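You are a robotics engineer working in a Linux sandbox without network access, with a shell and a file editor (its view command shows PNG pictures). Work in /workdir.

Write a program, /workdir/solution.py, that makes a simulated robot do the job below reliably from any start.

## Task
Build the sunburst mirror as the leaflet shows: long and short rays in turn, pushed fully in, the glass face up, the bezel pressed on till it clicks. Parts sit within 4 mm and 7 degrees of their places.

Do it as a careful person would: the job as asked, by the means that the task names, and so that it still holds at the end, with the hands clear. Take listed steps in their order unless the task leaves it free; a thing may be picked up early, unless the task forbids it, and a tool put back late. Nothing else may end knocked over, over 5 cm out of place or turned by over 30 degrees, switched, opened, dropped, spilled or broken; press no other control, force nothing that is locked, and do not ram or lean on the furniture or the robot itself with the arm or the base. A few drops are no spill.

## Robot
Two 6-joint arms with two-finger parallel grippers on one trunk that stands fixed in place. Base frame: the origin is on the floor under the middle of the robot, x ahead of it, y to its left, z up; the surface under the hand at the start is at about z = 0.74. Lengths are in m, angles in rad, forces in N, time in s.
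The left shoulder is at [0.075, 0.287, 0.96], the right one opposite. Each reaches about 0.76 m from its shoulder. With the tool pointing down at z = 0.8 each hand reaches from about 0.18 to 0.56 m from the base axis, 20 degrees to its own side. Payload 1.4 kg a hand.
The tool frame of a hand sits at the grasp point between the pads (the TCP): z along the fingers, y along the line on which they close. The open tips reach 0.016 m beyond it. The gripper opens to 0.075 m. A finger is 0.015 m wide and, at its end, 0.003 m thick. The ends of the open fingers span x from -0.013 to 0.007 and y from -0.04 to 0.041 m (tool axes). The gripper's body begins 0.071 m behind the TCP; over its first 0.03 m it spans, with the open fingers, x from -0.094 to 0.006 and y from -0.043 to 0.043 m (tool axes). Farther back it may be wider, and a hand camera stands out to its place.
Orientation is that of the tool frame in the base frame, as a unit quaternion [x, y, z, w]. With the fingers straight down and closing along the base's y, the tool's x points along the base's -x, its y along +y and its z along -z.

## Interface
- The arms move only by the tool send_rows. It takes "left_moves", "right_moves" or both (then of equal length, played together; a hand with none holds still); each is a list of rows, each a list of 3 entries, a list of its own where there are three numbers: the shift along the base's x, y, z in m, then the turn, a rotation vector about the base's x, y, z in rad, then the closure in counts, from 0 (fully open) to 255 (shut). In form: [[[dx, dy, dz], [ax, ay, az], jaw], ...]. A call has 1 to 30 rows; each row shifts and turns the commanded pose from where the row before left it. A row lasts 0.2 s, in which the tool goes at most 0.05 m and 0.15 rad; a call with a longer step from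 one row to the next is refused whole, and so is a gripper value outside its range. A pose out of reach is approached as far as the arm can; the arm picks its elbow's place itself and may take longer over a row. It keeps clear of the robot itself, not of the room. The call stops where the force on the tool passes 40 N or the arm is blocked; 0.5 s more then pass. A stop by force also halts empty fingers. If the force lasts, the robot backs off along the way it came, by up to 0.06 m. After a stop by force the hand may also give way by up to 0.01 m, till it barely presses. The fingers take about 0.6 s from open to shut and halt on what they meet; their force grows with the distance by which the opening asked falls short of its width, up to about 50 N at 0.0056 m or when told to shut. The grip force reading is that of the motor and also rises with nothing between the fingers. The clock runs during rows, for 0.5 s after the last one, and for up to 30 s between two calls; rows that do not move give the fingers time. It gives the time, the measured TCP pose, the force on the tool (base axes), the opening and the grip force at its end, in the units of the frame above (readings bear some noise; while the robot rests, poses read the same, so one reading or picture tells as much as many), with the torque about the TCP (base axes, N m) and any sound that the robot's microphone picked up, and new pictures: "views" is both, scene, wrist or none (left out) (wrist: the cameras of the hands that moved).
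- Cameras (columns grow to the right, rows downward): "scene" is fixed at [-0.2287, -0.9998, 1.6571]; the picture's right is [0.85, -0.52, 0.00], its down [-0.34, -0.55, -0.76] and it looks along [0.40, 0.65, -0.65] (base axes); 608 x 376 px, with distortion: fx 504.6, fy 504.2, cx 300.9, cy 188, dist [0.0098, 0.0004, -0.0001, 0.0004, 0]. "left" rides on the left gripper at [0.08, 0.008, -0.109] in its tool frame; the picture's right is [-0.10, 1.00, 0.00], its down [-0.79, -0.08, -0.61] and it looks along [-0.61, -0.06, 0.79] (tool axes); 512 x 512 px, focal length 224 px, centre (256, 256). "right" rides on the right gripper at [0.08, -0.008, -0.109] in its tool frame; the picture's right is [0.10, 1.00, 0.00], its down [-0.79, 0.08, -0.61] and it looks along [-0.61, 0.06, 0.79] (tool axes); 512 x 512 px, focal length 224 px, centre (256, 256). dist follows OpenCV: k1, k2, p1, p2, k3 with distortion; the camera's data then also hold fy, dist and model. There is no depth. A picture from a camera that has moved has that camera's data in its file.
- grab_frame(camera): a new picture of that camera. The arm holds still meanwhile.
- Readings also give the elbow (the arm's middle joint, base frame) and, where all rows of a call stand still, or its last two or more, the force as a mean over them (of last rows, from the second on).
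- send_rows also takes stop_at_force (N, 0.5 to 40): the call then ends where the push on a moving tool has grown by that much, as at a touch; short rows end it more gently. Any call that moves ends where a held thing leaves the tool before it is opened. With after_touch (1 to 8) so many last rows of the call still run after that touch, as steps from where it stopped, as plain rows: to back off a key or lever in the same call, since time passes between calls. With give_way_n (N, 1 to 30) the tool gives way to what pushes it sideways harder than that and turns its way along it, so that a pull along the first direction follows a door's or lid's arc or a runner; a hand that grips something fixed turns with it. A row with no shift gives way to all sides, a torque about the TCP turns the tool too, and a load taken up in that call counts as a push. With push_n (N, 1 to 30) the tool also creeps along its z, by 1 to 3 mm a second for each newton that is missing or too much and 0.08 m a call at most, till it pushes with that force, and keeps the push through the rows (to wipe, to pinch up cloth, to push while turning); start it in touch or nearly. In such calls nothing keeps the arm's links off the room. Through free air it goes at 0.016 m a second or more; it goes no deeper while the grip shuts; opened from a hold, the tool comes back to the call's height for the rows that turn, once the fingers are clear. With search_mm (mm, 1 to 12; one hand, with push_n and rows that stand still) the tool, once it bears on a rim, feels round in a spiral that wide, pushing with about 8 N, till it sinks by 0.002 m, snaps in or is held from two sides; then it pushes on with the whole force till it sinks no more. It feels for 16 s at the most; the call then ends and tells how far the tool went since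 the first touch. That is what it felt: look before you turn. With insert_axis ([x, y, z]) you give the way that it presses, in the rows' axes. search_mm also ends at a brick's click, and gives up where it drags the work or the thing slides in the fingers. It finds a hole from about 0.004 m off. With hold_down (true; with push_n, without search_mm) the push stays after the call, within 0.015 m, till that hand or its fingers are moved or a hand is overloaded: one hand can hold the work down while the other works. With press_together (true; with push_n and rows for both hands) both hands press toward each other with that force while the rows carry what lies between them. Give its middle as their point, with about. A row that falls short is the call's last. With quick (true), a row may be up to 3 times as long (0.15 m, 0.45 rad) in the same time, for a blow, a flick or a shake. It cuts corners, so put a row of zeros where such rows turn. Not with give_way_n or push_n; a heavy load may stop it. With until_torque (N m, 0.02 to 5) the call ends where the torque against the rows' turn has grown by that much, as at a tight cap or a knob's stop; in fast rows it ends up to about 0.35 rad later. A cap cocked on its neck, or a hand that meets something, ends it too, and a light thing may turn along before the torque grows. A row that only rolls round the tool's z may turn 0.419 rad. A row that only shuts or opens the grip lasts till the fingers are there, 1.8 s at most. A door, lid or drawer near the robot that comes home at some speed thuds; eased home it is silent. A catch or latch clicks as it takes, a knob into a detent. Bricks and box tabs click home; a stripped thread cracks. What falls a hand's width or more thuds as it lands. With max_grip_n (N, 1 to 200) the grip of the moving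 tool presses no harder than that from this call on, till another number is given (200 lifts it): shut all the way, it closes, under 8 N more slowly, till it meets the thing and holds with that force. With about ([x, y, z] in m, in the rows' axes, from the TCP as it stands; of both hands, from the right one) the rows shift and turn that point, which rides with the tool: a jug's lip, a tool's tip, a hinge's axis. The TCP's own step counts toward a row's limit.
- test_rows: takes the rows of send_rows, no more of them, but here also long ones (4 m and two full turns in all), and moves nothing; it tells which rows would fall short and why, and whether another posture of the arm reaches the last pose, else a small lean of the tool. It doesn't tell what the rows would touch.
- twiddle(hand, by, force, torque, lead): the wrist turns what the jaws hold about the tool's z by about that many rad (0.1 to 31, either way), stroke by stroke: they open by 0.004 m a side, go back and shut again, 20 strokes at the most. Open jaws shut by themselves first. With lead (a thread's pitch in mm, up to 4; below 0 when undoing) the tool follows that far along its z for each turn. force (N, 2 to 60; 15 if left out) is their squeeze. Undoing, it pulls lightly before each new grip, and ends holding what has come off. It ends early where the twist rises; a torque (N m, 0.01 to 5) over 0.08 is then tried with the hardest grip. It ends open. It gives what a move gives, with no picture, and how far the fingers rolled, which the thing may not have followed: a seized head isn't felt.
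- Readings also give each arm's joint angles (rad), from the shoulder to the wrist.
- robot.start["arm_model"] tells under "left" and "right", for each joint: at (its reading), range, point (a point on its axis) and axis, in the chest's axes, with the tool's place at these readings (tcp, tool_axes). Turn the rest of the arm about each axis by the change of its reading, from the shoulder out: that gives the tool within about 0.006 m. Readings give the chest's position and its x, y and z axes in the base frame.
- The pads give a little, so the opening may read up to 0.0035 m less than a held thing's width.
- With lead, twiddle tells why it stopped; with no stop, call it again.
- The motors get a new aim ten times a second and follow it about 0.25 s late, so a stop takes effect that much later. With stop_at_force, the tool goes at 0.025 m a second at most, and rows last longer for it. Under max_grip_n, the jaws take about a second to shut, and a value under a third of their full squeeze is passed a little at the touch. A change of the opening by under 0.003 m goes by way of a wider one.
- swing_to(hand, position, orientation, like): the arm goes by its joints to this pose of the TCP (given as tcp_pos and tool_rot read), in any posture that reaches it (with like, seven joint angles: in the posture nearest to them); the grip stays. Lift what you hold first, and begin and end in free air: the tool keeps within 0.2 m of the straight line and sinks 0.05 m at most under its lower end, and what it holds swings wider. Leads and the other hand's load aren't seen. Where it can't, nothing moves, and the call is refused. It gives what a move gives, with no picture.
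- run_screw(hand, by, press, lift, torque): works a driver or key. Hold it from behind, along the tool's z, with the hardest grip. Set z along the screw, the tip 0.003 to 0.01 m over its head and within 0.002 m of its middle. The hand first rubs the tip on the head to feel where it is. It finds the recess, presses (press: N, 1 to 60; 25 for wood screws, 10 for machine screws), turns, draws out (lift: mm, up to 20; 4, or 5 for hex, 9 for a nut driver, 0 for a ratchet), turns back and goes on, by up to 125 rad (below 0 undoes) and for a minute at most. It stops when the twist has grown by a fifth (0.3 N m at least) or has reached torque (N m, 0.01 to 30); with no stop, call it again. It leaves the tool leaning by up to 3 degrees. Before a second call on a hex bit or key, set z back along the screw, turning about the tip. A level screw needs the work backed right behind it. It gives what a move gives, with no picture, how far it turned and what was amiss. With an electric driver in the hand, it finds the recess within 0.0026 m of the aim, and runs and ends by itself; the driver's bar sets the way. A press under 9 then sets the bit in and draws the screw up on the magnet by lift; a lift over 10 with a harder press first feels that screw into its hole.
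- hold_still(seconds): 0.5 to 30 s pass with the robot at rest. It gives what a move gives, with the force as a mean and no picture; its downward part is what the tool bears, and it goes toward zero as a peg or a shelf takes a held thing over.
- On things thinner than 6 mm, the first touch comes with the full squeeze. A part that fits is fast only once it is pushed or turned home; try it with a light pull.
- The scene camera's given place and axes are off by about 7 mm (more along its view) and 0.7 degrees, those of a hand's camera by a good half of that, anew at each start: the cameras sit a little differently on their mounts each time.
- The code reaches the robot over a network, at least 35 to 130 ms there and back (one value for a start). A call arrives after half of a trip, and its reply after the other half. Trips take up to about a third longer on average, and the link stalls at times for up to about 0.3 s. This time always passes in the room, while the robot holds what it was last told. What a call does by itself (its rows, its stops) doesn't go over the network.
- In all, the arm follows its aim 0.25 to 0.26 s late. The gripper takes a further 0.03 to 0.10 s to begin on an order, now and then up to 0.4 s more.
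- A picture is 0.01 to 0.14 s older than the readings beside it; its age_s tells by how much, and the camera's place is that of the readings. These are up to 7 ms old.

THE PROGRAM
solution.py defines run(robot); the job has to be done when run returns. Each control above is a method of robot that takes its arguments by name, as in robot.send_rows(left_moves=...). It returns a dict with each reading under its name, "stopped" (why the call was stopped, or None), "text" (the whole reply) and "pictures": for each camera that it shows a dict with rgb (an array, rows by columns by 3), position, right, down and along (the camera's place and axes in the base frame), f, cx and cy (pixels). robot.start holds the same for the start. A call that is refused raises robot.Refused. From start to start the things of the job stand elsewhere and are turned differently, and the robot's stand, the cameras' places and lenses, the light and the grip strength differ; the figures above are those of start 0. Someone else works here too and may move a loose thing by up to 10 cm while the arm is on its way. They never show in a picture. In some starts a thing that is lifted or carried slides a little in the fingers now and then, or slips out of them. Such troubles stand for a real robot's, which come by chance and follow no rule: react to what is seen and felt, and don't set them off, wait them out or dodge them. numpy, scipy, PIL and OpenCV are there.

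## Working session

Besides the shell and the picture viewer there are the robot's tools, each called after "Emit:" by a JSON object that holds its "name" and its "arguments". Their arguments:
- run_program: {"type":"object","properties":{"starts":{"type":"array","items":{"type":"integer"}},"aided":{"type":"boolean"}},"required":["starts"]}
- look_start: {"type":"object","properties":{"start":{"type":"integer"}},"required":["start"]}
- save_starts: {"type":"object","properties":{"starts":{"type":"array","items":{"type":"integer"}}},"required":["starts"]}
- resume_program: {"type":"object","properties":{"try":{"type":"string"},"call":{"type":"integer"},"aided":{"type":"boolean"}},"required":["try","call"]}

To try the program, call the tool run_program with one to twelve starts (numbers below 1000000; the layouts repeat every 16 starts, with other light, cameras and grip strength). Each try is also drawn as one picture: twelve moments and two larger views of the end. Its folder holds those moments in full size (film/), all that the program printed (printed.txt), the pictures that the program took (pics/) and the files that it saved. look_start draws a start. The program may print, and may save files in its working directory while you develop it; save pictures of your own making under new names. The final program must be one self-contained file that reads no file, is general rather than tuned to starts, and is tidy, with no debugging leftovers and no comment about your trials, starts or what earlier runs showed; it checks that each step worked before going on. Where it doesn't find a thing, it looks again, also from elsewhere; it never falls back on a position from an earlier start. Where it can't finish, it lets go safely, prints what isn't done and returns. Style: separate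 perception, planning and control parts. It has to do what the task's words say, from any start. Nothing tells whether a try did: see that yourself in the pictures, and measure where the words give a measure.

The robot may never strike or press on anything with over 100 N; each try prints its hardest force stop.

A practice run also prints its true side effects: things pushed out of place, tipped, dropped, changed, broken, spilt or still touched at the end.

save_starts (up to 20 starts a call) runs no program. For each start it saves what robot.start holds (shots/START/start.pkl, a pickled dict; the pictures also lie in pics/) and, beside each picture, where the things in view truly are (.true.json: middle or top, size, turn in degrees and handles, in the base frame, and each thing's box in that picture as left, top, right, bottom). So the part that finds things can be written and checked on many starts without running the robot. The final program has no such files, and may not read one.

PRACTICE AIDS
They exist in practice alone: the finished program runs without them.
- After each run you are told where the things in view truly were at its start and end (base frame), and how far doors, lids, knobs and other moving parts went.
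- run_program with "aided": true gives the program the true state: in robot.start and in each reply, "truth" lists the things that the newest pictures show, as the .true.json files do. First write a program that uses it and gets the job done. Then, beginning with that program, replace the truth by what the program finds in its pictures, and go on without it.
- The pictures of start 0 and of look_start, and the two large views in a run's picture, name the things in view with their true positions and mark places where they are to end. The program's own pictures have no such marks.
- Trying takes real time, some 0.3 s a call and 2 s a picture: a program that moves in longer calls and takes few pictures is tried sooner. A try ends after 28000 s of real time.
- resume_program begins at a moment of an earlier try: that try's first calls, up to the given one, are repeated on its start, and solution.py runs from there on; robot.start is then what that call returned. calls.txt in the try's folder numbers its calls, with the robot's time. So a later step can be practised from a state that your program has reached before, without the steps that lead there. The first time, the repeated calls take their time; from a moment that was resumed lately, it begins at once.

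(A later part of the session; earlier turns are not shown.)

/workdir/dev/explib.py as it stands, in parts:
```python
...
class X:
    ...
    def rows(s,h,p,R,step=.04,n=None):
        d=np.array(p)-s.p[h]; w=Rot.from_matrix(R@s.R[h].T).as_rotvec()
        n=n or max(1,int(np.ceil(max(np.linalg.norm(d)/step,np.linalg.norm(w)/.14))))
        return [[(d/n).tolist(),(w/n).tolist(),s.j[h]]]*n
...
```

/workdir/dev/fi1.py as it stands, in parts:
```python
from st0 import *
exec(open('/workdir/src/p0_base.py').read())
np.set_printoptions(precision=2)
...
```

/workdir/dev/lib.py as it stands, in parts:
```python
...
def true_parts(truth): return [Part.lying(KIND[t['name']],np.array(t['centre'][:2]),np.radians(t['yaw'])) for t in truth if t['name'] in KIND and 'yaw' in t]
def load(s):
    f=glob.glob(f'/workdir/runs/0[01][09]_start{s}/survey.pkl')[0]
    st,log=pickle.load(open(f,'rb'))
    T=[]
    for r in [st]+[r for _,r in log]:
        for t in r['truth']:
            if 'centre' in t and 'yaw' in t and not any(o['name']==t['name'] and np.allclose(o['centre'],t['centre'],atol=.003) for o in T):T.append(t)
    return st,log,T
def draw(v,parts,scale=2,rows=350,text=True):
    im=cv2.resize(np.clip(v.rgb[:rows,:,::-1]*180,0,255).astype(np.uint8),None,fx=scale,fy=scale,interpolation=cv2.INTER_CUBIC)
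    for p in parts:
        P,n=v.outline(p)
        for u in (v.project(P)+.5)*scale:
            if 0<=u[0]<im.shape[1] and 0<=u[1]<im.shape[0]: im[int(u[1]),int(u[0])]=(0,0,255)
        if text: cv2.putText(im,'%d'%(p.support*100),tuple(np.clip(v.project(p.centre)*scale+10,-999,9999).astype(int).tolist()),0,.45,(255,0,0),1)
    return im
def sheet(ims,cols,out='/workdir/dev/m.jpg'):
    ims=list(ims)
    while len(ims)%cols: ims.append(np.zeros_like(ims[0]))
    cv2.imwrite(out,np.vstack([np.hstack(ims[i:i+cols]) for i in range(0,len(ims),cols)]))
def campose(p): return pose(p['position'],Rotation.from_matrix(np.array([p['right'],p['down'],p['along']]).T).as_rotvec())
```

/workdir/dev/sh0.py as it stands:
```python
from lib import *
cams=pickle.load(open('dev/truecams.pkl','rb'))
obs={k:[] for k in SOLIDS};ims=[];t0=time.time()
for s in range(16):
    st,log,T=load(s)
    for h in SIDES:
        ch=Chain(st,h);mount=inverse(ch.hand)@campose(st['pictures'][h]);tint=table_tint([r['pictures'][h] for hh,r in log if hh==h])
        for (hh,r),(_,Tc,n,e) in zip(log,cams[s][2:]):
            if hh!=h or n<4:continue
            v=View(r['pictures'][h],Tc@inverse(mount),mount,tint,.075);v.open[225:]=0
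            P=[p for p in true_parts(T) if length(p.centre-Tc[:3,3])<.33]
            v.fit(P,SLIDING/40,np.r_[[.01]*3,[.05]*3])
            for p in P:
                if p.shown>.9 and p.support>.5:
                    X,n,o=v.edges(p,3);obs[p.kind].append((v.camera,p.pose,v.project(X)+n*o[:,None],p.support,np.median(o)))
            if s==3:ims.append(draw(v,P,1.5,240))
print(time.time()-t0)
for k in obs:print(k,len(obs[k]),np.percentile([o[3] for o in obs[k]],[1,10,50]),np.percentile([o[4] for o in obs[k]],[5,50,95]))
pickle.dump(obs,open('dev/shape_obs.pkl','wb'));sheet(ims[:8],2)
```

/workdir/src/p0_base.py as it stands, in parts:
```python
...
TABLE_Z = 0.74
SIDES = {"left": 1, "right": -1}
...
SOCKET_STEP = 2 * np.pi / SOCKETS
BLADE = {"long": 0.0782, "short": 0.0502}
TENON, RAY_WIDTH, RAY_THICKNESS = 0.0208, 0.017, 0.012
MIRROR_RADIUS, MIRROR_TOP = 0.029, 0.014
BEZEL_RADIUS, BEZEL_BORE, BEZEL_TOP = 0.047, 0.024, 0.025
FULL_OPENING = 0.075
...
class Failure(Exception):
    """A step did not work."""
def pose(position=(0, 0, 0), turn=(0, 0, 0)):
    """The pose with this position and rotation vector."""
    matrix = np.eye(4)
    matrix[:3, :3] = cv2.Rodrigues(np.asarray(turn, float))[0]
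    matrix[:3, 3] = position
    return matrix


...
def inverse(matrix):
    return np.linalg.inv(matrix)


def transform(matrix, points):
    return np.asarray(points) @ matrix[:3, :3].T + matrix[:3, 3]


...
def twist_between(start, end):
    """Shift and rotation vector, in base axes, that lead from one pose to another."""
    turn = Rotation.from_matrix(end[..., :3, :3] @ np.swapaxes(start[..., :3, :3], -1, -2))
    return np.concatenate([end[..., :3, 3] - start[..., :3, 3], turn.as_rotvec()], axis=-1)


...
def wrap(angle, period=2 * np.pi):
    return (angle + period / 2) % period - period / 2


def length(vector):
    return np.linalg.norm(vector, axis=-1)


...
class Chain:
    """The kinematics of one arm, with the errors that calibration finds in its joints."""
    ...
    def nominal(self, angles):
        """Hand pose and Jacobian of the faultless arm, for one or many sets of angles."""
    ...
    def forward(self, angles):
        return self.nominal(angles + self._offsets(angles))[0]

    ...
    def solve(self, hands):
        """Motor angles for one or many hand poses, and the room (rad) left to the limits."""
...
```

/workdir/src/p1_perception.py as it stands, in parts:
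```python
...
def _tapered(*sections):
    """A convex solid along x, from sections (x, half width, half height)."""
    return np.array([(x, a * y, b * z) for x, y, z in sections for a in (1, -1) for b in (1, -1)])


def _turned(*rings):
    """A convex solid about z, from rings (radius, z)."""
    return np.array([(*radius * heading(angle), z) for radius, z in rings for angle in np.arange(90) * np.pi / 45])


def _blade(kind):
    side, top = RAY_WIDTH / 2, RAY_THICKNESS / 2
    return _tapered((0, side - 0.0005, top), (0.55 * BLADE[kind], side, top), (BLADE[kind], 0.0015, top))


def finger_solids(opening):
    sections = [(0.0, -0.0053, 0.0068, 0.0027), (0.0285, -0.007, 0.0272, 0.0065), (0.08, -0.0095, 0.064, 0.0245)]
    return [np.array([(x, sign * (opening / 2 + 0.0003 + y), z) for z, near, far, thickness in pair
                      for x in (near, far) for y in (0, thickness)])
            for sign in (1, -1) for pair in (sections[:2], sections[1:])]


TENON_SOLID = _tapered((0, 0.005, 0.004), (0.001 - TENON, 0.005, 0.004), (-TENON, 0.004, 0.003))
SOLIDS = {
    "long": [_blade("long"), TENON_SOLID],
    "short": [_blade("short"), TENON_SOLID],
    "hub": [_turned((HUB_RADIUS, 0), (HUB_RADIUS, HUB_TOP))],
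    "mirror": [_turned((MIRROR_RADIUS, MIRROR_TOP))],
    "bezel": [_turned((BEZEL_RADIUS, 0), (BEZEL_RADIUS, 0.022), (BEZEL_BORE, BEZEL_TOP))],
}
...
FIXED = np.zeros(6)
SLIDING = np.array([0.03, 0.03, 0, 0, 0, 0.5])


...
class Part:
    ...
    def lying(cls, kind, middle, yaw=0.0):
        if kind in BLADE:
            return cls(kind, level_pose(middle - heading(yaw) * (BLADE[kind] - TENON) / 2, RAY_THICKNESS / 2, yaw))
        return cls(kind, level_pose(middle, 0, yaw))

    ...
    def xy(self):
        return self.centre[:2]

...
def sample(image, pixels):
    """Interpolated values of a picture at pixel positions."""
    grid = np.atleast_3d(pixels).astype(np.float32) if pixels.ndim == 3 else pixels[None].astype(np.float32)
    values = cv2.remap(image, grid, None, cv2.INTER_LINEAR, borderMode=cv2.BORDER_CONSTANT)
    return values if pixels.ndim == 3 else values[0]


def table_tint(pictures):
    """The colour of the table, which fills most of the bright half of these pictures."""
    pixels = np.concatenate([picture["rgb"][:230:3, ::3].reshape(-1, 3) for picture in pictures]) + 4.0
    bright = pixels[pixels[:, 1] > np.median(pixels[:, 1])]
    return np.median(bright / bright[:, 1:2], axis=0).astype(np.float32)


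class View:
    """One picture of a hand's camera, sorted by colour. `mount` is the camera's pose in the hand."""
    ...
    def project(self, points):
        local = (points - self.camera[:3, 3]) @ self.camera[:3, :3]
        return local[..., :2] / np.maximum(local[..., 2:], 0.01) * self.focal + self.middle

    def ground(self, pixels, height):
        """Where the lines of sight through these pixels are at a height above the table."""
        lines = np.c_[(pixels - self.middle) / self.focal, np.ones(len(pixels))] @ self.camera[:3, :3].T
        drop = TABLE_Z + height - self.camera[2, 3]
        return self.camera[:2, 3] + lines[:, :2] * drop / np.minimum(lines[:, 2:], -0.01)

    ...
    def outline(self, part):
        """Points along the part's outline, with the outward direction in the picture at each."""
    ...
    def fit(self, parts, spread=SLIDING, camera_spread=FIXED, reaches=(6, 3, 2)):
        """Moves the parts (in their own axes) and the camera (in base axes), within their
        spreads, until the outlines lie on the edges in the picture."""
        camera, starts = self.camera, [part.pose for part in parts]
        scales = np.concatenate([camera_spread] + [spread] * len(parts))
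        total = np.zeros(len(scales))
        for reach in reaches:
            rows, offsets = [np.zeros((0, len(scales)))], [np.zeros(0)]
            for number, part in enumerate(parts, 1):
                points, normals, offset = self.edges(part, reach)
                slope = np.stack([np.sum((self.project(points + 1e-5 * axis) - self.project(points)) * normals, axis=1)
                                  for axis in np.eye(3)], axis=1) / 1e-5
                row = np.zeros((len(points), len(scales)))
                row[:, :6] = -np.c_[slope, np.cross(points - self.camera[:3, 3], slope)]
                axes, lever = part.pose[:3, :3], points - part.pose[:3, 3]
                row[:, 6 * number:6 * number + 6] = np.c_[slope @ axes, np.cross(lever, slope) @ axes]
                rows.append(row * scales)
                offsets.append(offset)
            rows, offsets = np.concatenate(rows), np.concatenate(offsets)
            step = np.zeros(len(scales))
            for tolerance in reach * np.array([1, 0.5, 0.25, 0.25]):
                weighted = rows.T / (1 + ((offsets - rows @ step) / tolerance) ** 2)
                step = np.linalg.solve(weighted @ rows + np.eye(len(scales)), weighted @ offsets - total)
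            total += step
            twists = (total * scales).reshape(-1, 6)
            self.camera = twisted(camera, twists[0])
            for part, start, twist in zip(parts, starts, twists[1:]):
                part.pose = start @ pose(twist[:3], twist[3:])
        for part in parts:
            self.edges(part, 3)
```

View /workdir/dev/m.jpg

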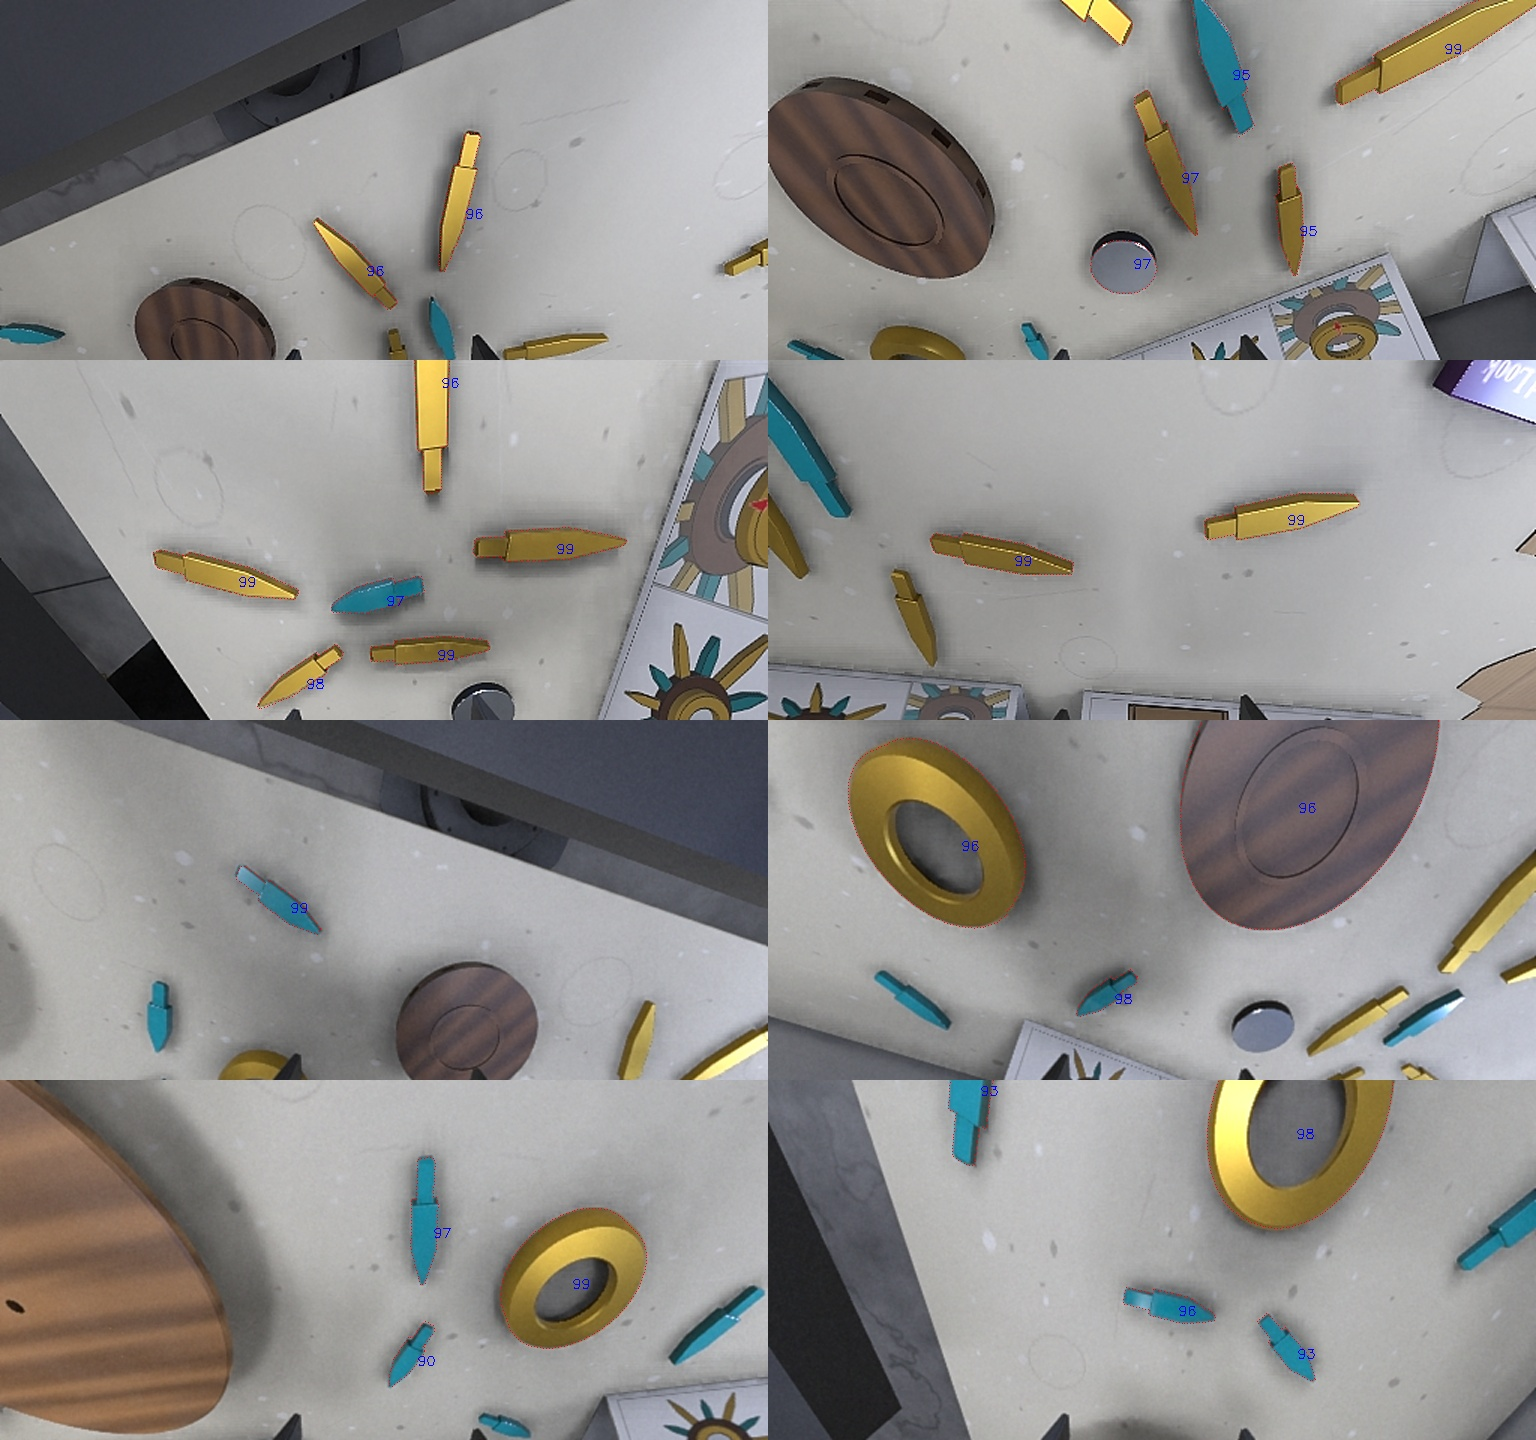

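```bash
cd /workdir; sed -i 's/<.33\]/<.40]/; s/p.shown>.9 and/p.shown>(.9 if p.kind in BLADE else .6) and/' dev/sh0.py; python3 dev/sh0.py; cat > dev/sh1.py <<'E'
from lib import *
from lib import _tapered,_turned
obs=pickle.load(open('dev/shape_obs.pkl','rb'))
def sd(solids,M,q):
    out=[]
    for s in solids:
        P=transform(M,s);u=P[:,:2]/P[:,2:]*224.5+255.5;u=u[cv2.convexHull(u.astype(np.float32),returnPoints=False)[:,0]]
        d=np.roll(u,-1,0)-u;n=d[:,::-1]*(1,-1)/length(d)[:,None];out.append((q@n.T-(n*u).sum(1)).max(1))
    return np.min(out,0)
def ray(p):
    p=p/1e3;x0,w0,x1,w1,x2,w2,h,tw,th,tl,c=p
    return [_tapered((x0,w0,h),(x1,w1,h),(x2,w2,h)),_tapered((x0,tw,th),(c-tl,tw,th),(-tl,tw-c,th-c))]
F={'long':(ray,[0,8,43,8.5,78.2,1.5,6,5,4,20.8,1]),'short':(ray,[0,8,27.6,8.5,50.2,1.5,6,5,4,20.8,1]),
 'hub':(lambda p:[_turned((p[0]/1e3,0),(p[1]/1e3,p[2]/1e3))],[64,64,22]),'mirror':(lambda p:[_turned(p/1e3)],[29,14]),
 'bezel':(lambda p:[_turned((p[0]/1e3,0),(p[1]/1e3,p[2]/1e3),(.027,.025))],[47,47,21])}
for k,(f,p0) in F.items():
    p=np.array(p0,float);O=obs[k];V=np.zeros((len(O),3));m=len(p)
    for it in range(8):
        n=m+3*len(O);A=np.zeros((n,n));b=np.zeros(n);A[:m,:m]=np.eye(m);b[:m]=p-p0;E=[]
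        for i,(C,P,q,_,_) in enumerate(O):
            g=lambda x:np.r_[np.arcsinh(2*sd(f(x[:m]),inverse(C)@P@pose((x[m]/1e3,x[m+1]/1e3,0),(0,0,x[m+2]/50)),q))/2,x[m:]*2]
            x=np.r_[p,V[i]];r=g(x);J=np.array([(g(x+e*1e-3)-r)/1e-3 for e in np.eye(m+3)]).T
            kk=np.r_[:m,m+3*i:m+3+3*i];A[np.ix_(kk,kk)]+=J.T@J;b[kk]+=J.T@r;E+=list(r)
        d=-np.linalg.solve(A,b);p+=d[:m];V+=d[m:].reshape(-1,3)
    print(k,p,np.median(np.abs(E)))
E
python3 dev/sh1.py
```

```text
8.938163995742798
long 142 [0.82 0.93 0.97] [-0.52 -0.29 -0.11]
short 156 [0.77 0.83 0.94] [-0.62 -0.38 -0.09]
hub 31 [0.91 0.93 0.97] [-0.13 -0.02  0.03]
mirror 21 [0.88 0.97 0.99] [-0.23 -0.02  0.15]
bezel 15 [0.91 0.95 0.97] [-0.44 -0.16 -0.02]
long [ 0.46  8.04 43.36  8.13 78.3   1.19  5.65  4.9   3.88 20.95  1.7 ] 0.16426800723092333
short [ 0.55  8.03 27.73  8.16 49.97  1.22  5.32  4.86  3.73 20.78  1.72] 0.17501470367671249
hub [63.77 64.11 21.89] 0.12527258724028092
mirror [28.98 13.98] 0.1589212490134955
bezel [47.08 46.89 21.3 ] 0.24458112593614467
```

```bash
cd /workdir; python3 - <<'E'
s=open('src/p1_perception.py').read()
s=s.replace("""    side, top = RAY_WIDTH / 2, RAY_THICKNESS / 2
    return _tapered((0, side - 0.0005, top), (0.55 * BLADE[kind], side, top), (BLADE[kind], 0.0015, top))""",
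"""    side, top = RAY_WIDTH / 2, RAY_THICKNESS / 2 - 0.0004
    return _tapered((0.0004, side, top), (0.55 * BLADE[kind], side, top), (BLADE[kind], 0.0012, top))""")
s=s.replace("_tapered((0, 0.005, 0.004), (0.001 - TENON, 0.005, 0.004), (-TENON, 0.004, 0.003))","_tapered((0.0004, 0.0049, 0.0038), (0.0016 - TENON, 0.0049, 0.0038), (-TENON, 0.0033, 0.0022))")
s=s.replace("(BEZEL_RADIUS, 0.022), (BEZEL_BORE, BEZEL_TOP)","(BEZEL_RADIUS, 0.021), (BEZEL_BORE, BEZEL_TOP)")
s+='''
    def on_table(self, part):
        """The share of the part's surroundings that shows bare table."""
        points, normals = self.outline(part)
        around = self.project(points) + 4 * normals
        shown = sample(self.open, around)
        return np.sum(shown * sample(self.masks["table"].astype(np.float32), around)) / max(shown.sum(), 1)


def _blobs(view, kind):
    """The rim pixels of each patch of a part's colour."""
    mask = (view.masks[kind] & (view.open > 0)).astype(np.uint8)
    mask = cv2.morphologyEx(mask, cv2.MORPH_OPEN, np.ones((3, 3) if kind in BLADE else (5, 5)))
    contours, _ = cv2.findContours(mask, cv2.RETR_EXTERNAL, cv2.CHAIN_APPROX_NONE)
    return [contour[:, 0].astype(float) for contour in contours if len(contour) > 30]


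def _ray_guesses(view, kind, rim):
    points = view.ground(rim, RAY_THICKNESS / 2)
    axes = np.linalg.eigh(np.cov(points.T))[1][:, ::-1]
    spans = points @ axes
    middle, size = axes @ (spans.max(axis=0) + spans.min(axis=0)) / 2, np.ptp(spans, axis=0)
    if not 0.7 < size[0] / (BLADE[kind] + TENON) < 1.6 or size[1] > 0.055:
        return []
    yaw = np.arctan2(axes[1, 0], axes[0, 0])
    return [Part.lying(kind, middle, yaw), Part.lying(kind, middle, yaw + np.pi)]


def _disc_guesses(view, kind, rim):
    radius, top = SOLIDS[kind][0].max(axis=0)[::2]
    rim = rim[sample(cv2.erode(view.open, np.ones((5, 5))), rim) > 0.5]
    points = view.ground(rim, top)
    if len(points) < 30 or not 1.4 < np.ptp(points, axis=0).max() / radius < 3.4:
        return []
    middle = points.mean(axis=0)
    for _ in range(30):
        spokes = points - middle
        misses = length(spokes) - radius
        middle = middle + np.average(spokes * (misses / length(spokes))[:, None], 0, 1 / (1 + (misses / 0.01) ** 2))
    return [Part.lying(kind, middle)]


def find_parts(view, least_support=0.75, kinds=tuple(SOLIDS)):
    """The parts that lie on the table in plain view, near enough to be measured."""
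    found, eye = [], view.camera[:3, 3]
    for kind in kinds:
        for rim in _blobs(view, kind):
            guesses = (_ray_guesses if kind in BLADE else _disc_guesses)(view, kind, rim)
            if not guesses or length(guesses[0].centre - eye) > min(0.52, 2.4 * (eye[2] - TABLE_Z)):
                continue
            for guess in guesses:
                view.fit([guess], reaches=(8, 4, 2))
            part = max(guesses, key=lambda guess: guess.support)
            if part.support > least_support and part.shown > (0.9 if kind in BLADE else 0.5) and view.on_table(part) > 0.45:
                found.append(part)
    return found


def levelling(height, tilt):
    """The spread for a camera whose height and tilt are to be found from what lies on the table."""
    return np.array([0, 0, height, tilt, tilt, 0])


def find_mount(pictures, mount, tint):
    """The camera's true pose in the hand, from the outline of the open fingers."""
    even = [picture["rgb"] * (150 / np.percentile(picture["rgb"][:230], 75)) for picture in pictures]
    view = View(dict(pictures[0], rgb=np.max(even, axis=0)), np.eye(4), mount, tint, FULL_OPENING)
    view.open[:] = 0
    view.open[200:335] = 1
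    fingers = Part("fingers", np.eye(4), finger_solids(FULL_OPENING))
    view.fit([fingers], FIXED, np.repeat([0.008, 0.008], 3), reaches=(24, 16, 10, 6, 3, 2, 2))
    if fingers.support < 0.5:
        raise Failure("a camera does not show its fingers")
    return view.camera
'''
open('src/p1_perception.py','w').write(s)
E
cat > dev/de0.py <<'E'
from lib import *
cams=pickle.load(open('dev/truecams.pkl','rb'))
t0=time.time();ims=[];out={};LE=[]
for s in range(16):
    st,log,T=load(s);TP=true_parts(T);cnt=np.zeros(len(TP),int);bad=[];out[s]=[]
    for h in SIDES:
        ch=Chain(st,h);pics=[r['pictures'][h] for hh,r in log if hh==h];tint=table_tint(pics);m0=inverse(ch.hand)@campose(st['pictures'][h]);mount=find_mount(pics,m0,tint)
        for (hh,r),(_,Tc,n,e) in zip([('left',st),('right',st)]+log,cams[s]):
            if hh!=h:continue
            q=np.array(r[h+'_joint angles'])[Chain.JOINTS]
            v=View(r['pictures'][h],ch.forward(q),mount,tint,.075)
            v.fit(find_parts(v,.4),SLIDING,levelling(.02,.06),(8,6,4,2));P=find_parts(v);v.fit(P,SLIDING,levelling(.01,.03))
            if Tc is None or n<3:continue
            vt=View(r['pictures'][h],Tc@inverse(mount),mount,tint,.075);vt.fit([p for p in true_parts(T) if length(p.centre-Tc[:3,3])<.5],SLIDING/60,np.r_[[.01]*3,[.05]*3]);Tc=vt.camera
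            out[s].append((h,q,mount,v.camera,[(p.kind,p.pose) for p in P],Tc))
            D=Tc@inverse(v.camera);tw=twist_between(v.hand,vt.hand);LE.append((len(P),tw[2]*1e3,*np.degrees(tw[3:5])))
            for p in P:
                d=[length(transform(D,p.centre)-t.centre)+(t.kind!=p.kind) for t in TP];i=np.argmin(d)
                if d[i]>.02:bad.append(('fp',p.kind,p.xy.round(2),round(p.support,2)));ims.append(draw(v,[p],1))
                else:
                    cnt[i]+=1
                    if p.kind in BLADE and abs(wrap(p.yaw-TP[i].yaw))>1:bad.append(('flip',p.kind,round(length(p.centre-Tc[:3,3]),2)))
    print(s,len(TP),cnt,[(t.kind,t.xy) for t,c in zip(TP,cnt) if c==0],bad)
LE=np.array(LE)
for a,b in((0,1),(1,2),(2,3),(3,5),(5,20)):
    k=(LE[:,0]>=a)&(LE[:,0]<b)
    if k.any():print(a,k.sum(),np.median(LE[k,1:],0),np.percentile(abs(LE[k,1:]),[50,90,100],axis=0).T.ravel())
print(time.time()-t0);pickle.dump(out,open('dev/dets.pkl','wb'))
if ims:sheet(ims[:12],4)
E
python3 dev/de0.py
```

```text
0 15 [5 4 3 4 4 6 3 2 4 4 3 4 3 3 2] [] [('fp', 'short', array([ 0.48, -0.07]), np.float64(0.97)), ('fp', 'short', array([ 0.33, -0.01]), np.float64(0.97))]
1 15 [8 3 5 5 3 1 6 2 2 6 4 1 5 6 2] [] [('flip', 'short', np.float64(0.46)), ('fp', 'long', array([0.43, 0.59]), np.float64(0.97))]
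2 15 [6 3 5 5 3 5 8 2 2 3 4 4 3 4 1] [] [('fp', 'short', array([ 0.55, -0.19]), np.float64(0.93)), ('fp', 'short', array([ 0.44, -0.22]), np.float64(0.97)), ('fp', 'long', array([ 0.58, -0.08]), np.float64(0.95)), ('fp', 'short', array([ 0.5 , -0.07]), np.float64(0.99)), ('fp', 'long', array([0.29, 0.11]), np.float64(0.95))]
3 15 [8 4 3 4 4 4 5 5 2 2 3 6 7 4 7] [] []
4 15 [7 5 5 2 2 3 3 6 7 2 8 1 0 3 4] [('short', array([ 0.32, -0.39]))] []
5 15 [5 2 4 3 4 4 1 4 5 4 3 5 1 4 3] [] [('fp', 'short', array([0.4 , 0.06]), np.float64(0.91)), ('fp', 'long', array([0.31, 0.1 ]), np.float64(0.97)), ('fp', 'long', array([0.29, 0.1 ]), np.float64(0.93))]
6 15 [8 3 5 3 5 4 3 3 5 3 6 3 2 4 7] [] []
7 15 [7 5 6 7 3 4 1 1 6 4 3 3 3 2 3] [] []
8 15 [7 4 5 3 5 5 5 4 3 2 1 4 3 4 1] [] []
9 15 [7 6 3 4 6 2 2 1 4 5 4 3 5 5 2] [] [('flip', 'short', np.float64(0.49))]
10 15 [4 4 2 2 5 3 5 3 7 3 2 2 4 3 4] [] [('fp', 'short', array([0.59, 0.06]), np.float64(0.97))]
11 15 [7 4 5 3 7 3 4 5 5 4 0 2 3 3 3] [('short', array([ 0.24, -0.46]))] []
12 15 [6 4 5 4 1 3 6 2 1 2 4 3 4 0 3] [('mirror', array([0.56, 0.53]))] [('fp', 'short', array([ 0.59, -0.02]), np.float64(0.92)), ('fp', 'short', array([0.34, 0.11]), np.float64(0.96)), ('fp', 'short', array([0.4 , 0.09]), np.float64(0.96))]
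13 15 [7 2 6 1 4 2 3 3 4 4 1 7 5 4 1] [] [('fp', 'short', array([ 0.4 , -0.05]), np.float64(0.94)), ('fp', 'short', array([ 0.33, -0.16]), np.float64(0.94)), ('fp', 'short', array([ 0.33, -0.16]), np.float64(0.92)), ('fp', 'long', array([0.51, 0.14]), np.float64(0.97)), ('fp', 'short', array([ 0.44, -0.44]), np.float64(0.98)), ('fp', 'short', array([ 0.36, -0.29]), np.float64(0.98)), ('fp', 'long', array([0.34, 0.07]), np.float64(0.95)), ('fp', 'short', array([ 0.44, -0.14]), np.float64(0.96)), ('fp', 'short', array([ 0.34, -0.14]), np.float64(0.98)), ('fp', 'short', array([ 0.45, -0.43]), np.float64(0.94)), ('fp', 'short', array([ 0.36, -0.28]), np.float64(1.0))]
14 15 [6 4 3 3 4 2 4 5 2 4 4 5 2 4 7] [] []
15 15 [5 4 5 4 6 1 5 1 8 7 8 4 3 2 4] [] []
2 2 [-6.2  -2.15 -0.3 ] [6.2  7.04 7.26 2.15 3.1  3.34 0.3  0.36 0.38]
3 47 [-3.23 -0.22 -0.35] [ 3.49  8.41 17.02  0.65  1.59  5.11  0.61  1.65  2.69]
5 117 [-5.6   0.11 -0.32] [ 5.6  10.93 21.28  0.39  1.04  1.95  0.54  1.61  2.4 ]
69.04668664932251
```

```bash
cd /workdir; python3 - <<'E'
s=open('dev/sh1.py').read()
s=s.replace("    p=np.array(p0,float);","    p0=p0+[0];p=np.array(p0,float);").replace("2*sd(f(x[:m]),","-2*x[m-1]+2*sd(f(x[:m-1]),")
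open('dev/sh1.py','w').write(s)
E
for g in 0.5 1 2; do sed -i -E "s/colours = .*/colours = sample(self.rgb, lines) ** $g/" src/p1_perception.py; echo gamma $g; python3 dev/sh0.py >/dev/null; python3 dev/sh1.py; done
```

```text
gamma 0.5
long [ 0.36  8.24 43.31  8.32 78.32  1.34  5.82  5.09  4.05 21.06  1.89 -0.26] 0.14807611661675404
short [ 0.48  8.25 27.74  8.36 50.16  1.34  5.52  5.05  3.96 20.93  1.94 -0.26] 0.16203556392820842
hub [63.8  64.14 21.97 -0.05] 0.11729519359520636
mirror [28.84 13.94  0.14] 0.15332064565752787
bezel [47.17 46.94 20.78 -0.17] 0.2214848905156472
gamma 1
long [ 0.45  8.18 43.33  8.22 78.29  1.26  6.02  5.03  4.23 21.01  1.92 -0.21] 0.14626140821820088
short [ 0.54  8.19 27.69  8.3  50.07  1.3   5.57  5.    3.99 20.86  1.91 -0.14] 0.1519329059028277
hub [63.79 64.11 21.98 -0.03] 0.11081381514544221
mirror [28.88 13.95  0.08] 0.16024434294194564
bezel [47.18 46.89 20.75 -0.13] 0.21134098366925466
gamma 2
long [ 0.51  8.07 43.32  8.08 78.28  1.11  6.33  4.97  4.49 20.9   1.93 -0.15] 0.16534757503083164
short [ 0.66  8.14 27.74  8.22 49.94  1.23  5.62  4.96  4.01 20.78  1.89  0.03] 0.15238944518512454
hub [63.74 64.04 21.99  0.03] 0.11013436421565434
mirror [28.91 13.98 -0.  ] 0.1587491775717434
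bezel [47.17 46.79 20.77 -0.06] 0.20511570014123076
```

```bash
cd /workdir; python3 - <<'E'
s=open('src/p1_perception.py').read()
s=s.replace("""        colours = sample(self.rgb, lines) ** 2
        change = length(np.gradient(colours, axis=1)) ** 2
""","""        change = length(np.gradient(sample(self.rgb, lines), axis=1)) ** 2
""")
s=s.replace("RAY_THICKNESS / 2 - 0.0004","RAY_THICKNESS / 2 - 0.0002")
s=s.replace("_tapered((0.0004, 0.0049, 0.0038), (0.0016 - TENON, 0.0049, 0.0038), (-TENON, 0.0033, 0.0022))","_tapered((0.0004, 0.005, 0.004), (0.002 - TENON, 0.005, 0.004), (-TENON, 0.003, 0.002))")
s=s.replace("""        scales = np.concatenate([camera_spread] + [spread] * len(parts))
""","""        scales = np.concatenate([camera_spread] + [spread] * len(parts) + [[BLUR_SPREAD]])
""")
s=s.replace("""                rows.append(row * scales)
""","""                row[:, -1] = part.kind in BLADE
                rows.append(row * scales)
""")
s=s.replace("twists = (total * scales).reshape(-1, 6)","twists = (total * scales)[:-1].reshape(-1, 6)")
s=s.replace("SLIDING = np.array([0.03, 0.03, 0, 0, 0, 0.5])\n","SLIDING = np.array([0.1, 0.1, 0, 0, 0, 0.5])\nBLUR_SPREAD = 0.3  # px by which a camera may show the thin rays fatter or leaner\n")
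open('src/p1_perception.py','w').write(s)
s=open('src/p0_base.py').read()
s=s.replace('{"long": 0.0782, "short": 0.0502}','{"long": 0.0783, "short": 0.0501}').replace("0.0208, 0.017, 0.012","0.021, 0.0164, 0.012")
open('src/p0_base.py','w').write(s)
E
python3 dev/de0.py | tail -4; cat > dev/ca0.py <<'E'
from lib import *
D=pickle.load(open('dev/dets.pkl','rb'))
R=[]
for s in range(16):
    st,log,T=load(s)
    for h in SIDES:
        ch=Chain(st,h);V=[d for d in D[s] if d[0]==h];Q=np.array([d[1] for d in V]);H=np.array([d[5]@inverse(d[2]) for d in V])
        def f(e):
            ch.errors=e;return np.r_[(twist_between(ch.forward(Q),H)/np.repeat([.0015,.004],3)).ravel(),e/ch.ERROR_SPREAD]
        o=least_squares(f,np.zeros(9));f(o.x);r=twist_between(ch.forward(Q),H)*1e3;R.append(r)
        if s<6:print(s,h,(o.x*1e3).round(),np.sqrt((r**2).mean(0)),r.mean(0))
print(np.sqrt((np.vstack(R)**2).mean(0)),abs(np.vstack(R)).max(0))
E
python3 dev/ca0.py
```

```text
2 2 [-3.28 -0.9  -0.61] [3.28 3.51 3.57 1.77 2.49 2.67 0.61 0.64 0.65]
3 46 [-0.99 -0.11 -0.13] [1.46 4.13 8.33 0.41 1.18 3.97 0.38 1.13 1.5 ]
5 118 [-1.67  0.02 -0.07] [ 1.67  4.45 10.37  0.17  0.5   1.29  0.27  0.8   1.82]
57.40489172935486
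0 left [-17.  50. -46.  72. -13.  -2.   7. -16.  -3.] [ 3.5   5.25  2.05 14.92 12.8   3.39] [ 2.14  0.87  0.06 -4.01 -3.94 -0.09]
0 right [ -2.  19. -25.  37.  -3.  14.  23.  -7.  22.] [2.8  3.73 1.83 6.99 7.57 4.17] [ 1.61 -0.19 -0.17  0.65 -1.07  0.57]
1 left [-23. -19.  15.  -3. -44.  17.  12.  -5.   6.] [2.41 1.96 0.9  5.82 4.81 3.12] [ 0.41  0.95  0.   -0.74 -2.2  -0.26]
1 right [ 1. -1.  3.  7. 12. 10.  7. -3.  7.] [0.78 0.69 0.6  2.44 4.16 4.32] [ 0.13 -0.15  0.   -0.21 -0.1   0.22]
2 left [ -3. -22.  18.  -8. -17. -24.  16.  -7.   8.] [0.88 1.36 1.03 7.02 6.31 3.03] [-0.13  0.4  -0.04 -2.   -1.85 -0.3 ]
2 right [  3.  38. -35.  51.  40. -51.  -4. -15.   5.] [1.17 0.91 0.6  3.78 2.59 4.68] [ 0.27 -0.07  0.14 -0.51  0.22  0.45]
3 left [ -7.   2.  -5.  13. -12.  12.   7.  -1.  -1.] [1.5  1.76 0.39 2.87 2.64 3.95] [ 0.51  0.28  0.07  0.14 -0.82 -0.27]
3 right [ -9.  35. -39.  63.  10.  65.  -8.  -8.  14.] [ 2.99  4.54  2.09 14.5   8.69  2.56] [ 2.09 -0.4  -0.    3.62 -4.59 -0.09]
4 left [-25.  46. -36.  71. -22.  19.   7. -18.   6.] [3.29 5.17 1.51 7.62 5.1  2.2 ] [ 2.07  1.17  0.07 -1.57 -1.76 -0.55]
4 right [ -1.   2. -10.  13. -21. -14.  12.  -4.  16.] [1.02 1.67 2.07 8.48 5.49 7.49] [ 0.04 -0.47  0.01  0.8  -2.11  1.62]
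5 left [ 12.  22. -20.  29.  16. -24. -13.  -6.  12.] [1.91 2.98 1.48 8.1  7.6  2.97] [ 1.31 -0.89  0.03 -1.77 -3.8   0.12]
5 right [ 16. -15.  -1.  -3.  10.   7.   6.  -2.   2.] [2.12 2.93 2.38 6.71 5.64 8.02] [-0.6   0.3   0.15 -0.44 -0.03  0.39]
[2.14 3.33 1.77 7.78 7.09 3.98] [ 7.03  9.55  5.44 30.95 32.5  12.08]
```

```bash
cd /workdir; cat > dev/ca1.py <<'E'
from lib import *
D=pickle.load(open('dev/dets.pkl','rb'))
for s in (0,2,3,4,5,13):
    st,log,T=load(s)
    for h in SIDES:
        ch=Chain(st,h);V=[d for d in D[s] if d[0]==h];Q=np.array([d[1] for d in V]);H=np.array([d[5]@inverse(d[2]) for d in V])
        N,J=ch.nominal(Q);tw=twist_between(N,H);dq=ch.solve(H)[0]-Q
        print(s,h,np.round(st['chest position'],4))
        for q,t,d in zip(Q,tw,dq):print('  ',q,(t*1e3).round(),(d*1e3).round())
E
python3 dev/ca1.py
```

```text
0 left [-0.   -0.    0.96]
   [0.58 0.16 1.82 1.17 1.56 0.34] [ 1. 10.  1. 27. 39. 18.] [-31.  30. -28.  47.   2. -13.]
   [0.55 0.27 1.74 0.77 1.61 0.09] [-1.  9. -6. 25. 53.  7.] [-22.  37. -36.  57. -10. -12.]
   [ 0.48  0.35  1.7   1.07  1.49 -1.19] [-1.  8. -1. 27. 56. 13.] [-19.  47. -57.  74.  -1.  -6.]
   [-0.24  0.1   1.94  0.74  1.55 -0.04] [ -0.  -5.  -2. -32.  52.  12.] [  5.  50. -58.  66. -12.  23.]
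   [-0.27  0.22  1.83  1.07  1.66  1.23] [  4.   2.   4. -61.  75.  20.] [ -23.   98. -128.  119.  -37.   -4.]
0 right [-0.   -0.    0.96]
   [0.46 0.14 1.5  1.5  1.55 0.45] [ -5.  -1.  -1. -21.  11. -22.] [11. -2.  7. 14. 14. 33.]
   [0.58 0.16 1.83 1.15 1.57 0.34] [  2.  -5.   0. -12.  24. -18.] [-20.  22. -22.  27.  -3.  -2.]
   [0.55 0.26 1.74 0.76 1.61 0.09] [ -0.  -4.  -2. -14.  40.  -8.] [-14.  30. -40.  52. -11.  -2.]
   [ 0.48  0.35  1.69  1.07  1.49 -1.2 ] [  1.  -4.   0. -18.  41. -11.] [-12.  39. -54.  60.  -3.  -2.]
   [-0.24  0.1   1.93  0.75  1.55 -0.04] [ -0.   6.   1.  26.  34. -15.] [  8.  28. -43.  53.  -9.  28.]
   [-0.27  0.22  1.82  1.08  1.65  1.23] [  2.   5.   1.  16.  27. -14.] [ 11.  28. -39.  43.  -9.  25.]
2 left [ 0.   -0.    0.96]
   [0.27 0.21 1.56 1.36 1.58 0.26] [ -1.   2.   1. -25. -16. -20.] [-13. -28.  26. -20. -20. -32.]
   [0.59 0.17 1.83 1.16 1.56 0.35] [ -1.   0.   1. -23. -14. -18.] [ -4. -26.  22. -20. -12. -22.]
   [0.55 0.26 1.75 0.75 1.61 0.09] [ -3.  -1.   3. -10.  -9. -30.] [  2. -21.  19. -11. -14. -24.]
   [ 0.48  0.36  1.69  1.07  1.49 -1.2 ] [ -2.  -3.   3. -12.  -6. -26.] [  6. -15.   8.  -1.  -8. -19.]
   [-0.24  0.1   1.94  0.75  1.55 -0.04] [ -2.  -1.   4. -12. -17. -25.] [ -9. -23.  11.  -1. -27. -26.]
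   [-0.27  0.21  1.83  1.07  1.65  1.24] [  0.  -1.   4. -23.  -7. -18.] [-10.  -3. -12.  12. -25. -28.]
2 right [ 0.   -0.    0.96]
   [0.55 0.28 1.45 1.41 1.58 0.53] [  4.  -9.   1. -52.  11.  56.] [ -2.  36. -48.  47.  40. -57.]
   [0.58 0.17 1.82 1.15 1.55 0.34] [  5.  -7.   2. -61.  11.  47.] [  6.  47. -58.  55.  46. -41.]
   [0.55 0.27 1.73 0.77 1.61 0.09] [  2.  -8.  -0. -69.   7.  42.] [  4.  29. -42.  51.  39. -54.]
   [ 0.48  0.34  1.7   1.07  1.49 -1.19] [  5.  -5.   2. -50.  18.  57.] [  2.  38. -54.  58.  36. -55.]
3 left [0.   0.   0.96]
   [0.16 0.07 1.83 1.23 1.58 0.15] [  0.   1.   1. -13.  14.  22.] [-16.  10. -14.  16. -15.   6.]
   [0.58 0.18 1.81 1.15 1.56 0.34] [ 1.  2.  1. -3. 13. 25.] [-15.   6. -10.  12. -10.  10.]
   [0.55 0.27 1.74 0.76 1.62 0.09] [-3.  1. -0. -8. 15.  9.] [ -6.  -2.   2.   9. -12.   8.]
   [ 0.48  0.35  1.69  1.07  1.49 -1.19] [-3.  1.  0. -1. 16. 15.] [-4.  3. -6. 16. -8. 12.]
   [-0.24  0.1   1.94  0.74  1.55 -0.04] [ -1.  -4.   1. -21.   0.  11.] [ -1.  -3.  -2.  10. -16.  17.]
3 right [0.   0.   0.96]
   [0.79 0.33 1.52 1.29 1.57 0.77] [  3. -10.  -1. -48.  13. -73.] [-19.  16. -15.  43.  24.  55.]
   [0.58 0.16 1.83 1.15 1.56 0.34] [  2.  -7.   1. -37.  25. -79.] [-25.  26. -29.  43.  17.  54.]
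   [0.56 0.27 1.74 0.76 1.62 0.09] [ -4.  -5.  -2. -23.  43. -72.] [ -5.  27. -35.  61.  20.  64.]
   [ 0.48  0.35  1.69  1.07  1.49 -1.2 ] [ -5.  -8.   5. -45.  41. -74.] [ -5.  30. -54.  76.  21.  69.]
   [-0.24  0.1   1.94  0.74  1.55 -0.04] [ -3.   6.   1.  40.  53. -71.] [  3.  39. -56.  77.  -1.  79.]
   [-0.27  0.21  1.83  1.07  1.65  1.24] [  4.   1.   2.  31.  56. -74.] [ -6.  65. -86.  88. -15.  68.]
4 left [0.   0.   0.96]
   [0.23 0.16 1.56 1.42 1.56 0.22] [-2.  7.  2. -7. 63. 46.] [-39.  44. -46.  62. -21.   7.]
   [0.58 0.16 1.83 1.15 1.57 0.34] [-1. 10.  2. 22. 57. 46.] [-41.  31. -33.  62. -12.   5.]
   [0.56 0.27 1.74 0.76 1.61 0.09] [-4. 10. -5. 13. 71. 34.] [-29.  37. -41.  72. -23.  13.]
   [ 0.48  0.35  1.69  1.07  1.49 -1.19] [-4. 10.  0. 21. 75. 41.] [-30.  48. -63.  90. -15.  10.]
   [-0.25  0.1   1.94  0.74  1.55 -0.04] [ -1.  -6.  -4. -54.  56.  34.] [ -4.  56. -57.  68. -26.  41.]
   [-0.27  0.21  1.83  1.08  1.66  1.24] [  2.  -1.   1. -51.  61.  40.] [-16.  74. -87.  87. -33.  24.]
4 right [0.   0.   0.96]
   [0.62 0.41 1.41 1.32 1.58 0.6 ] [-3.  2.  1. 10. 11. 10.] [  2.  -1.  -1.   4. -15.  -8.]
   [0.59 0.17 1.82 1.16 1.55 0.34] [-2.  5.  0.  9.  5.  4.] [ 11.   3.  -5.   1. -10.   6.]
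   [0.55 0.27 1.75 0.76 1.61 0.09] [-0. -1. -0. 11. 18. 32.] [-14.   6.  -9.  12. -34. -36.]
   [ 0.48  0.35  1.69  1.07  1.49 -1.2 ] [-1.  4.  3. 10. 18. 17.] [  2.  11. -29.  30. -18. -15.]
   [-0.24  0.11  1.94  0.74  1.55 -0.04] [-0.  2.  5. 32.  4. 25.] [-14.   4. -26.  35. -41. -27.]
5 left [ 0.   -0.    0.96]
   [-0.51  0.11  1.8   1.25  1.59 -0.49] [ -0.  -3.   5. -11.  25. -36.] [ 16.  15. -30.  42.   3. -20.]
   [0.58 0.17 1.82 1.16 1.55 0.34] [  3.   3.  -1.  32.  -5. -34.] [  9.  18. -17.  13.  30. -25.]
   [0.55 0.27 1.74 0.77 1.61 0.09] [  1.   2.  -1.  42.   3. -35.] [  8.  21. -27.  28.  22. -37.]
   [ 0.48  0.35  1.7   1.07  1.49 -1.2 ] [  1.   0.   0.  26.   5. -37.] [  9.  17. -22.  23.  21. -28.]
   [-0.24  0.1   1.94  0.74  1.55 -0.04] [ -1.  -3.   0.   6.  37. -29.] [ 16.  26. -37.  45.  10. -17.]
   [-0.27  0.22  1.83  1.07  1.65  1.23] [ -2.  -5.   1.   3.  30. -33.] [ 22.  17. -27.  37.  11. -11.]
5 right [ 0.   -0.    0.96]
   [0.29 0.25 1.62 1.27 1.56 0.28] [  2.   5.   5. -11. -16.   4.] [ 22.   1. -25.  12.  16.  18.]
   [0.58 0.17 1.82 1.17 1.58 0.34] [  2.   8.   4.  -5. -21.  -3.] [ 27.   6. -25.   5.  16.  30.]
   [0.56 0.28 1.73 0.77 1.62 0.09] [ -2.   2.   3.  13. -29.  17.] [  8. -36.  39. -35.   1. -10.]
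   [ 0.48  0.35  1.69  1.07  1.48 -1.19] [ -2.   4.   4.   6. -22.  10.] [ 16. -25.  19. -17.   5.   6.]
   [-0.24  0.1   1.94  0.74  1.55 -0.04] [  0.   1.  10. -14. -11.  11.] [ 10. -22. -12.  20.  10.  -4.]
13 left [-0.   -0.    0.96]
   [0.49 0.2  1.6  1.35 1.56 0.48] [ -5.  -5.  -2. -53. -59.  21.] [  7. -86.  98. -90. -17.  29.]
   [0.59 0.17 1.82 1.16 1.57 0.35] [ -5.  -7.  -2. -59. -55.  18.] [ 14. -80.  88. -87. -17.  33.]
   [0.56 0.27 1.74 0.76 1.62 0.09] [ -6.  -6.   5. -53. -46.   3.] [ 12. -71.  84. -79. -13.  22.]
   [ 0.48  0.35  1.7   1.07  1.49 -1.2 ] [ -5.  -5.   1. -55. -48.  19.] [  6. -74.  91. -87. -25.  26.]
   [-0.24  0.1   1.95  0.75  1.55 -0.04] [ -2.  -0.   7. -14. -84.  10.] [-21. -84.  77. -71. -37.   2.]
   [-0.27  0.21  1.83  1.08  1.66  1.24] [  4.   1.   9. -18. -58.  24.] [-21. -43.  21. -28. -33.   5.]
13 right [-0.   -0.    0.96]
   [0.55 0.28 1.59 1.27 1.56 0.53] [  1.  -5.   2. -30. -13. -40.] [-1. -4. -3. 12. 32. 39.]
   [0.58 0.17 1.82 1.16 1.57 0.34] [  3.  -4.   1. -28. -17. -45.] [-3. -3. -3.  8. 33. 42.]
   [0.56 0.27 1.74 0.76 1.61 0.09] [ -3.  -3.   3. -17.   0. -46.] [ 8. -6. -7. 24. 33. 46.]
   [ 0.48  0.35  1.69  1.07  1.48 -1.19] [ -1.  -5.   1. -20.   1. -37.] [-4. -1. -2. 11. 18. 33.]
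   [-0.24  0.1   1.94  0.74  1.55 -0.04] [ -4.   4.   0.  -4.   3. -49.] [ 15. -17.  18.   0.  26.  58.]
```

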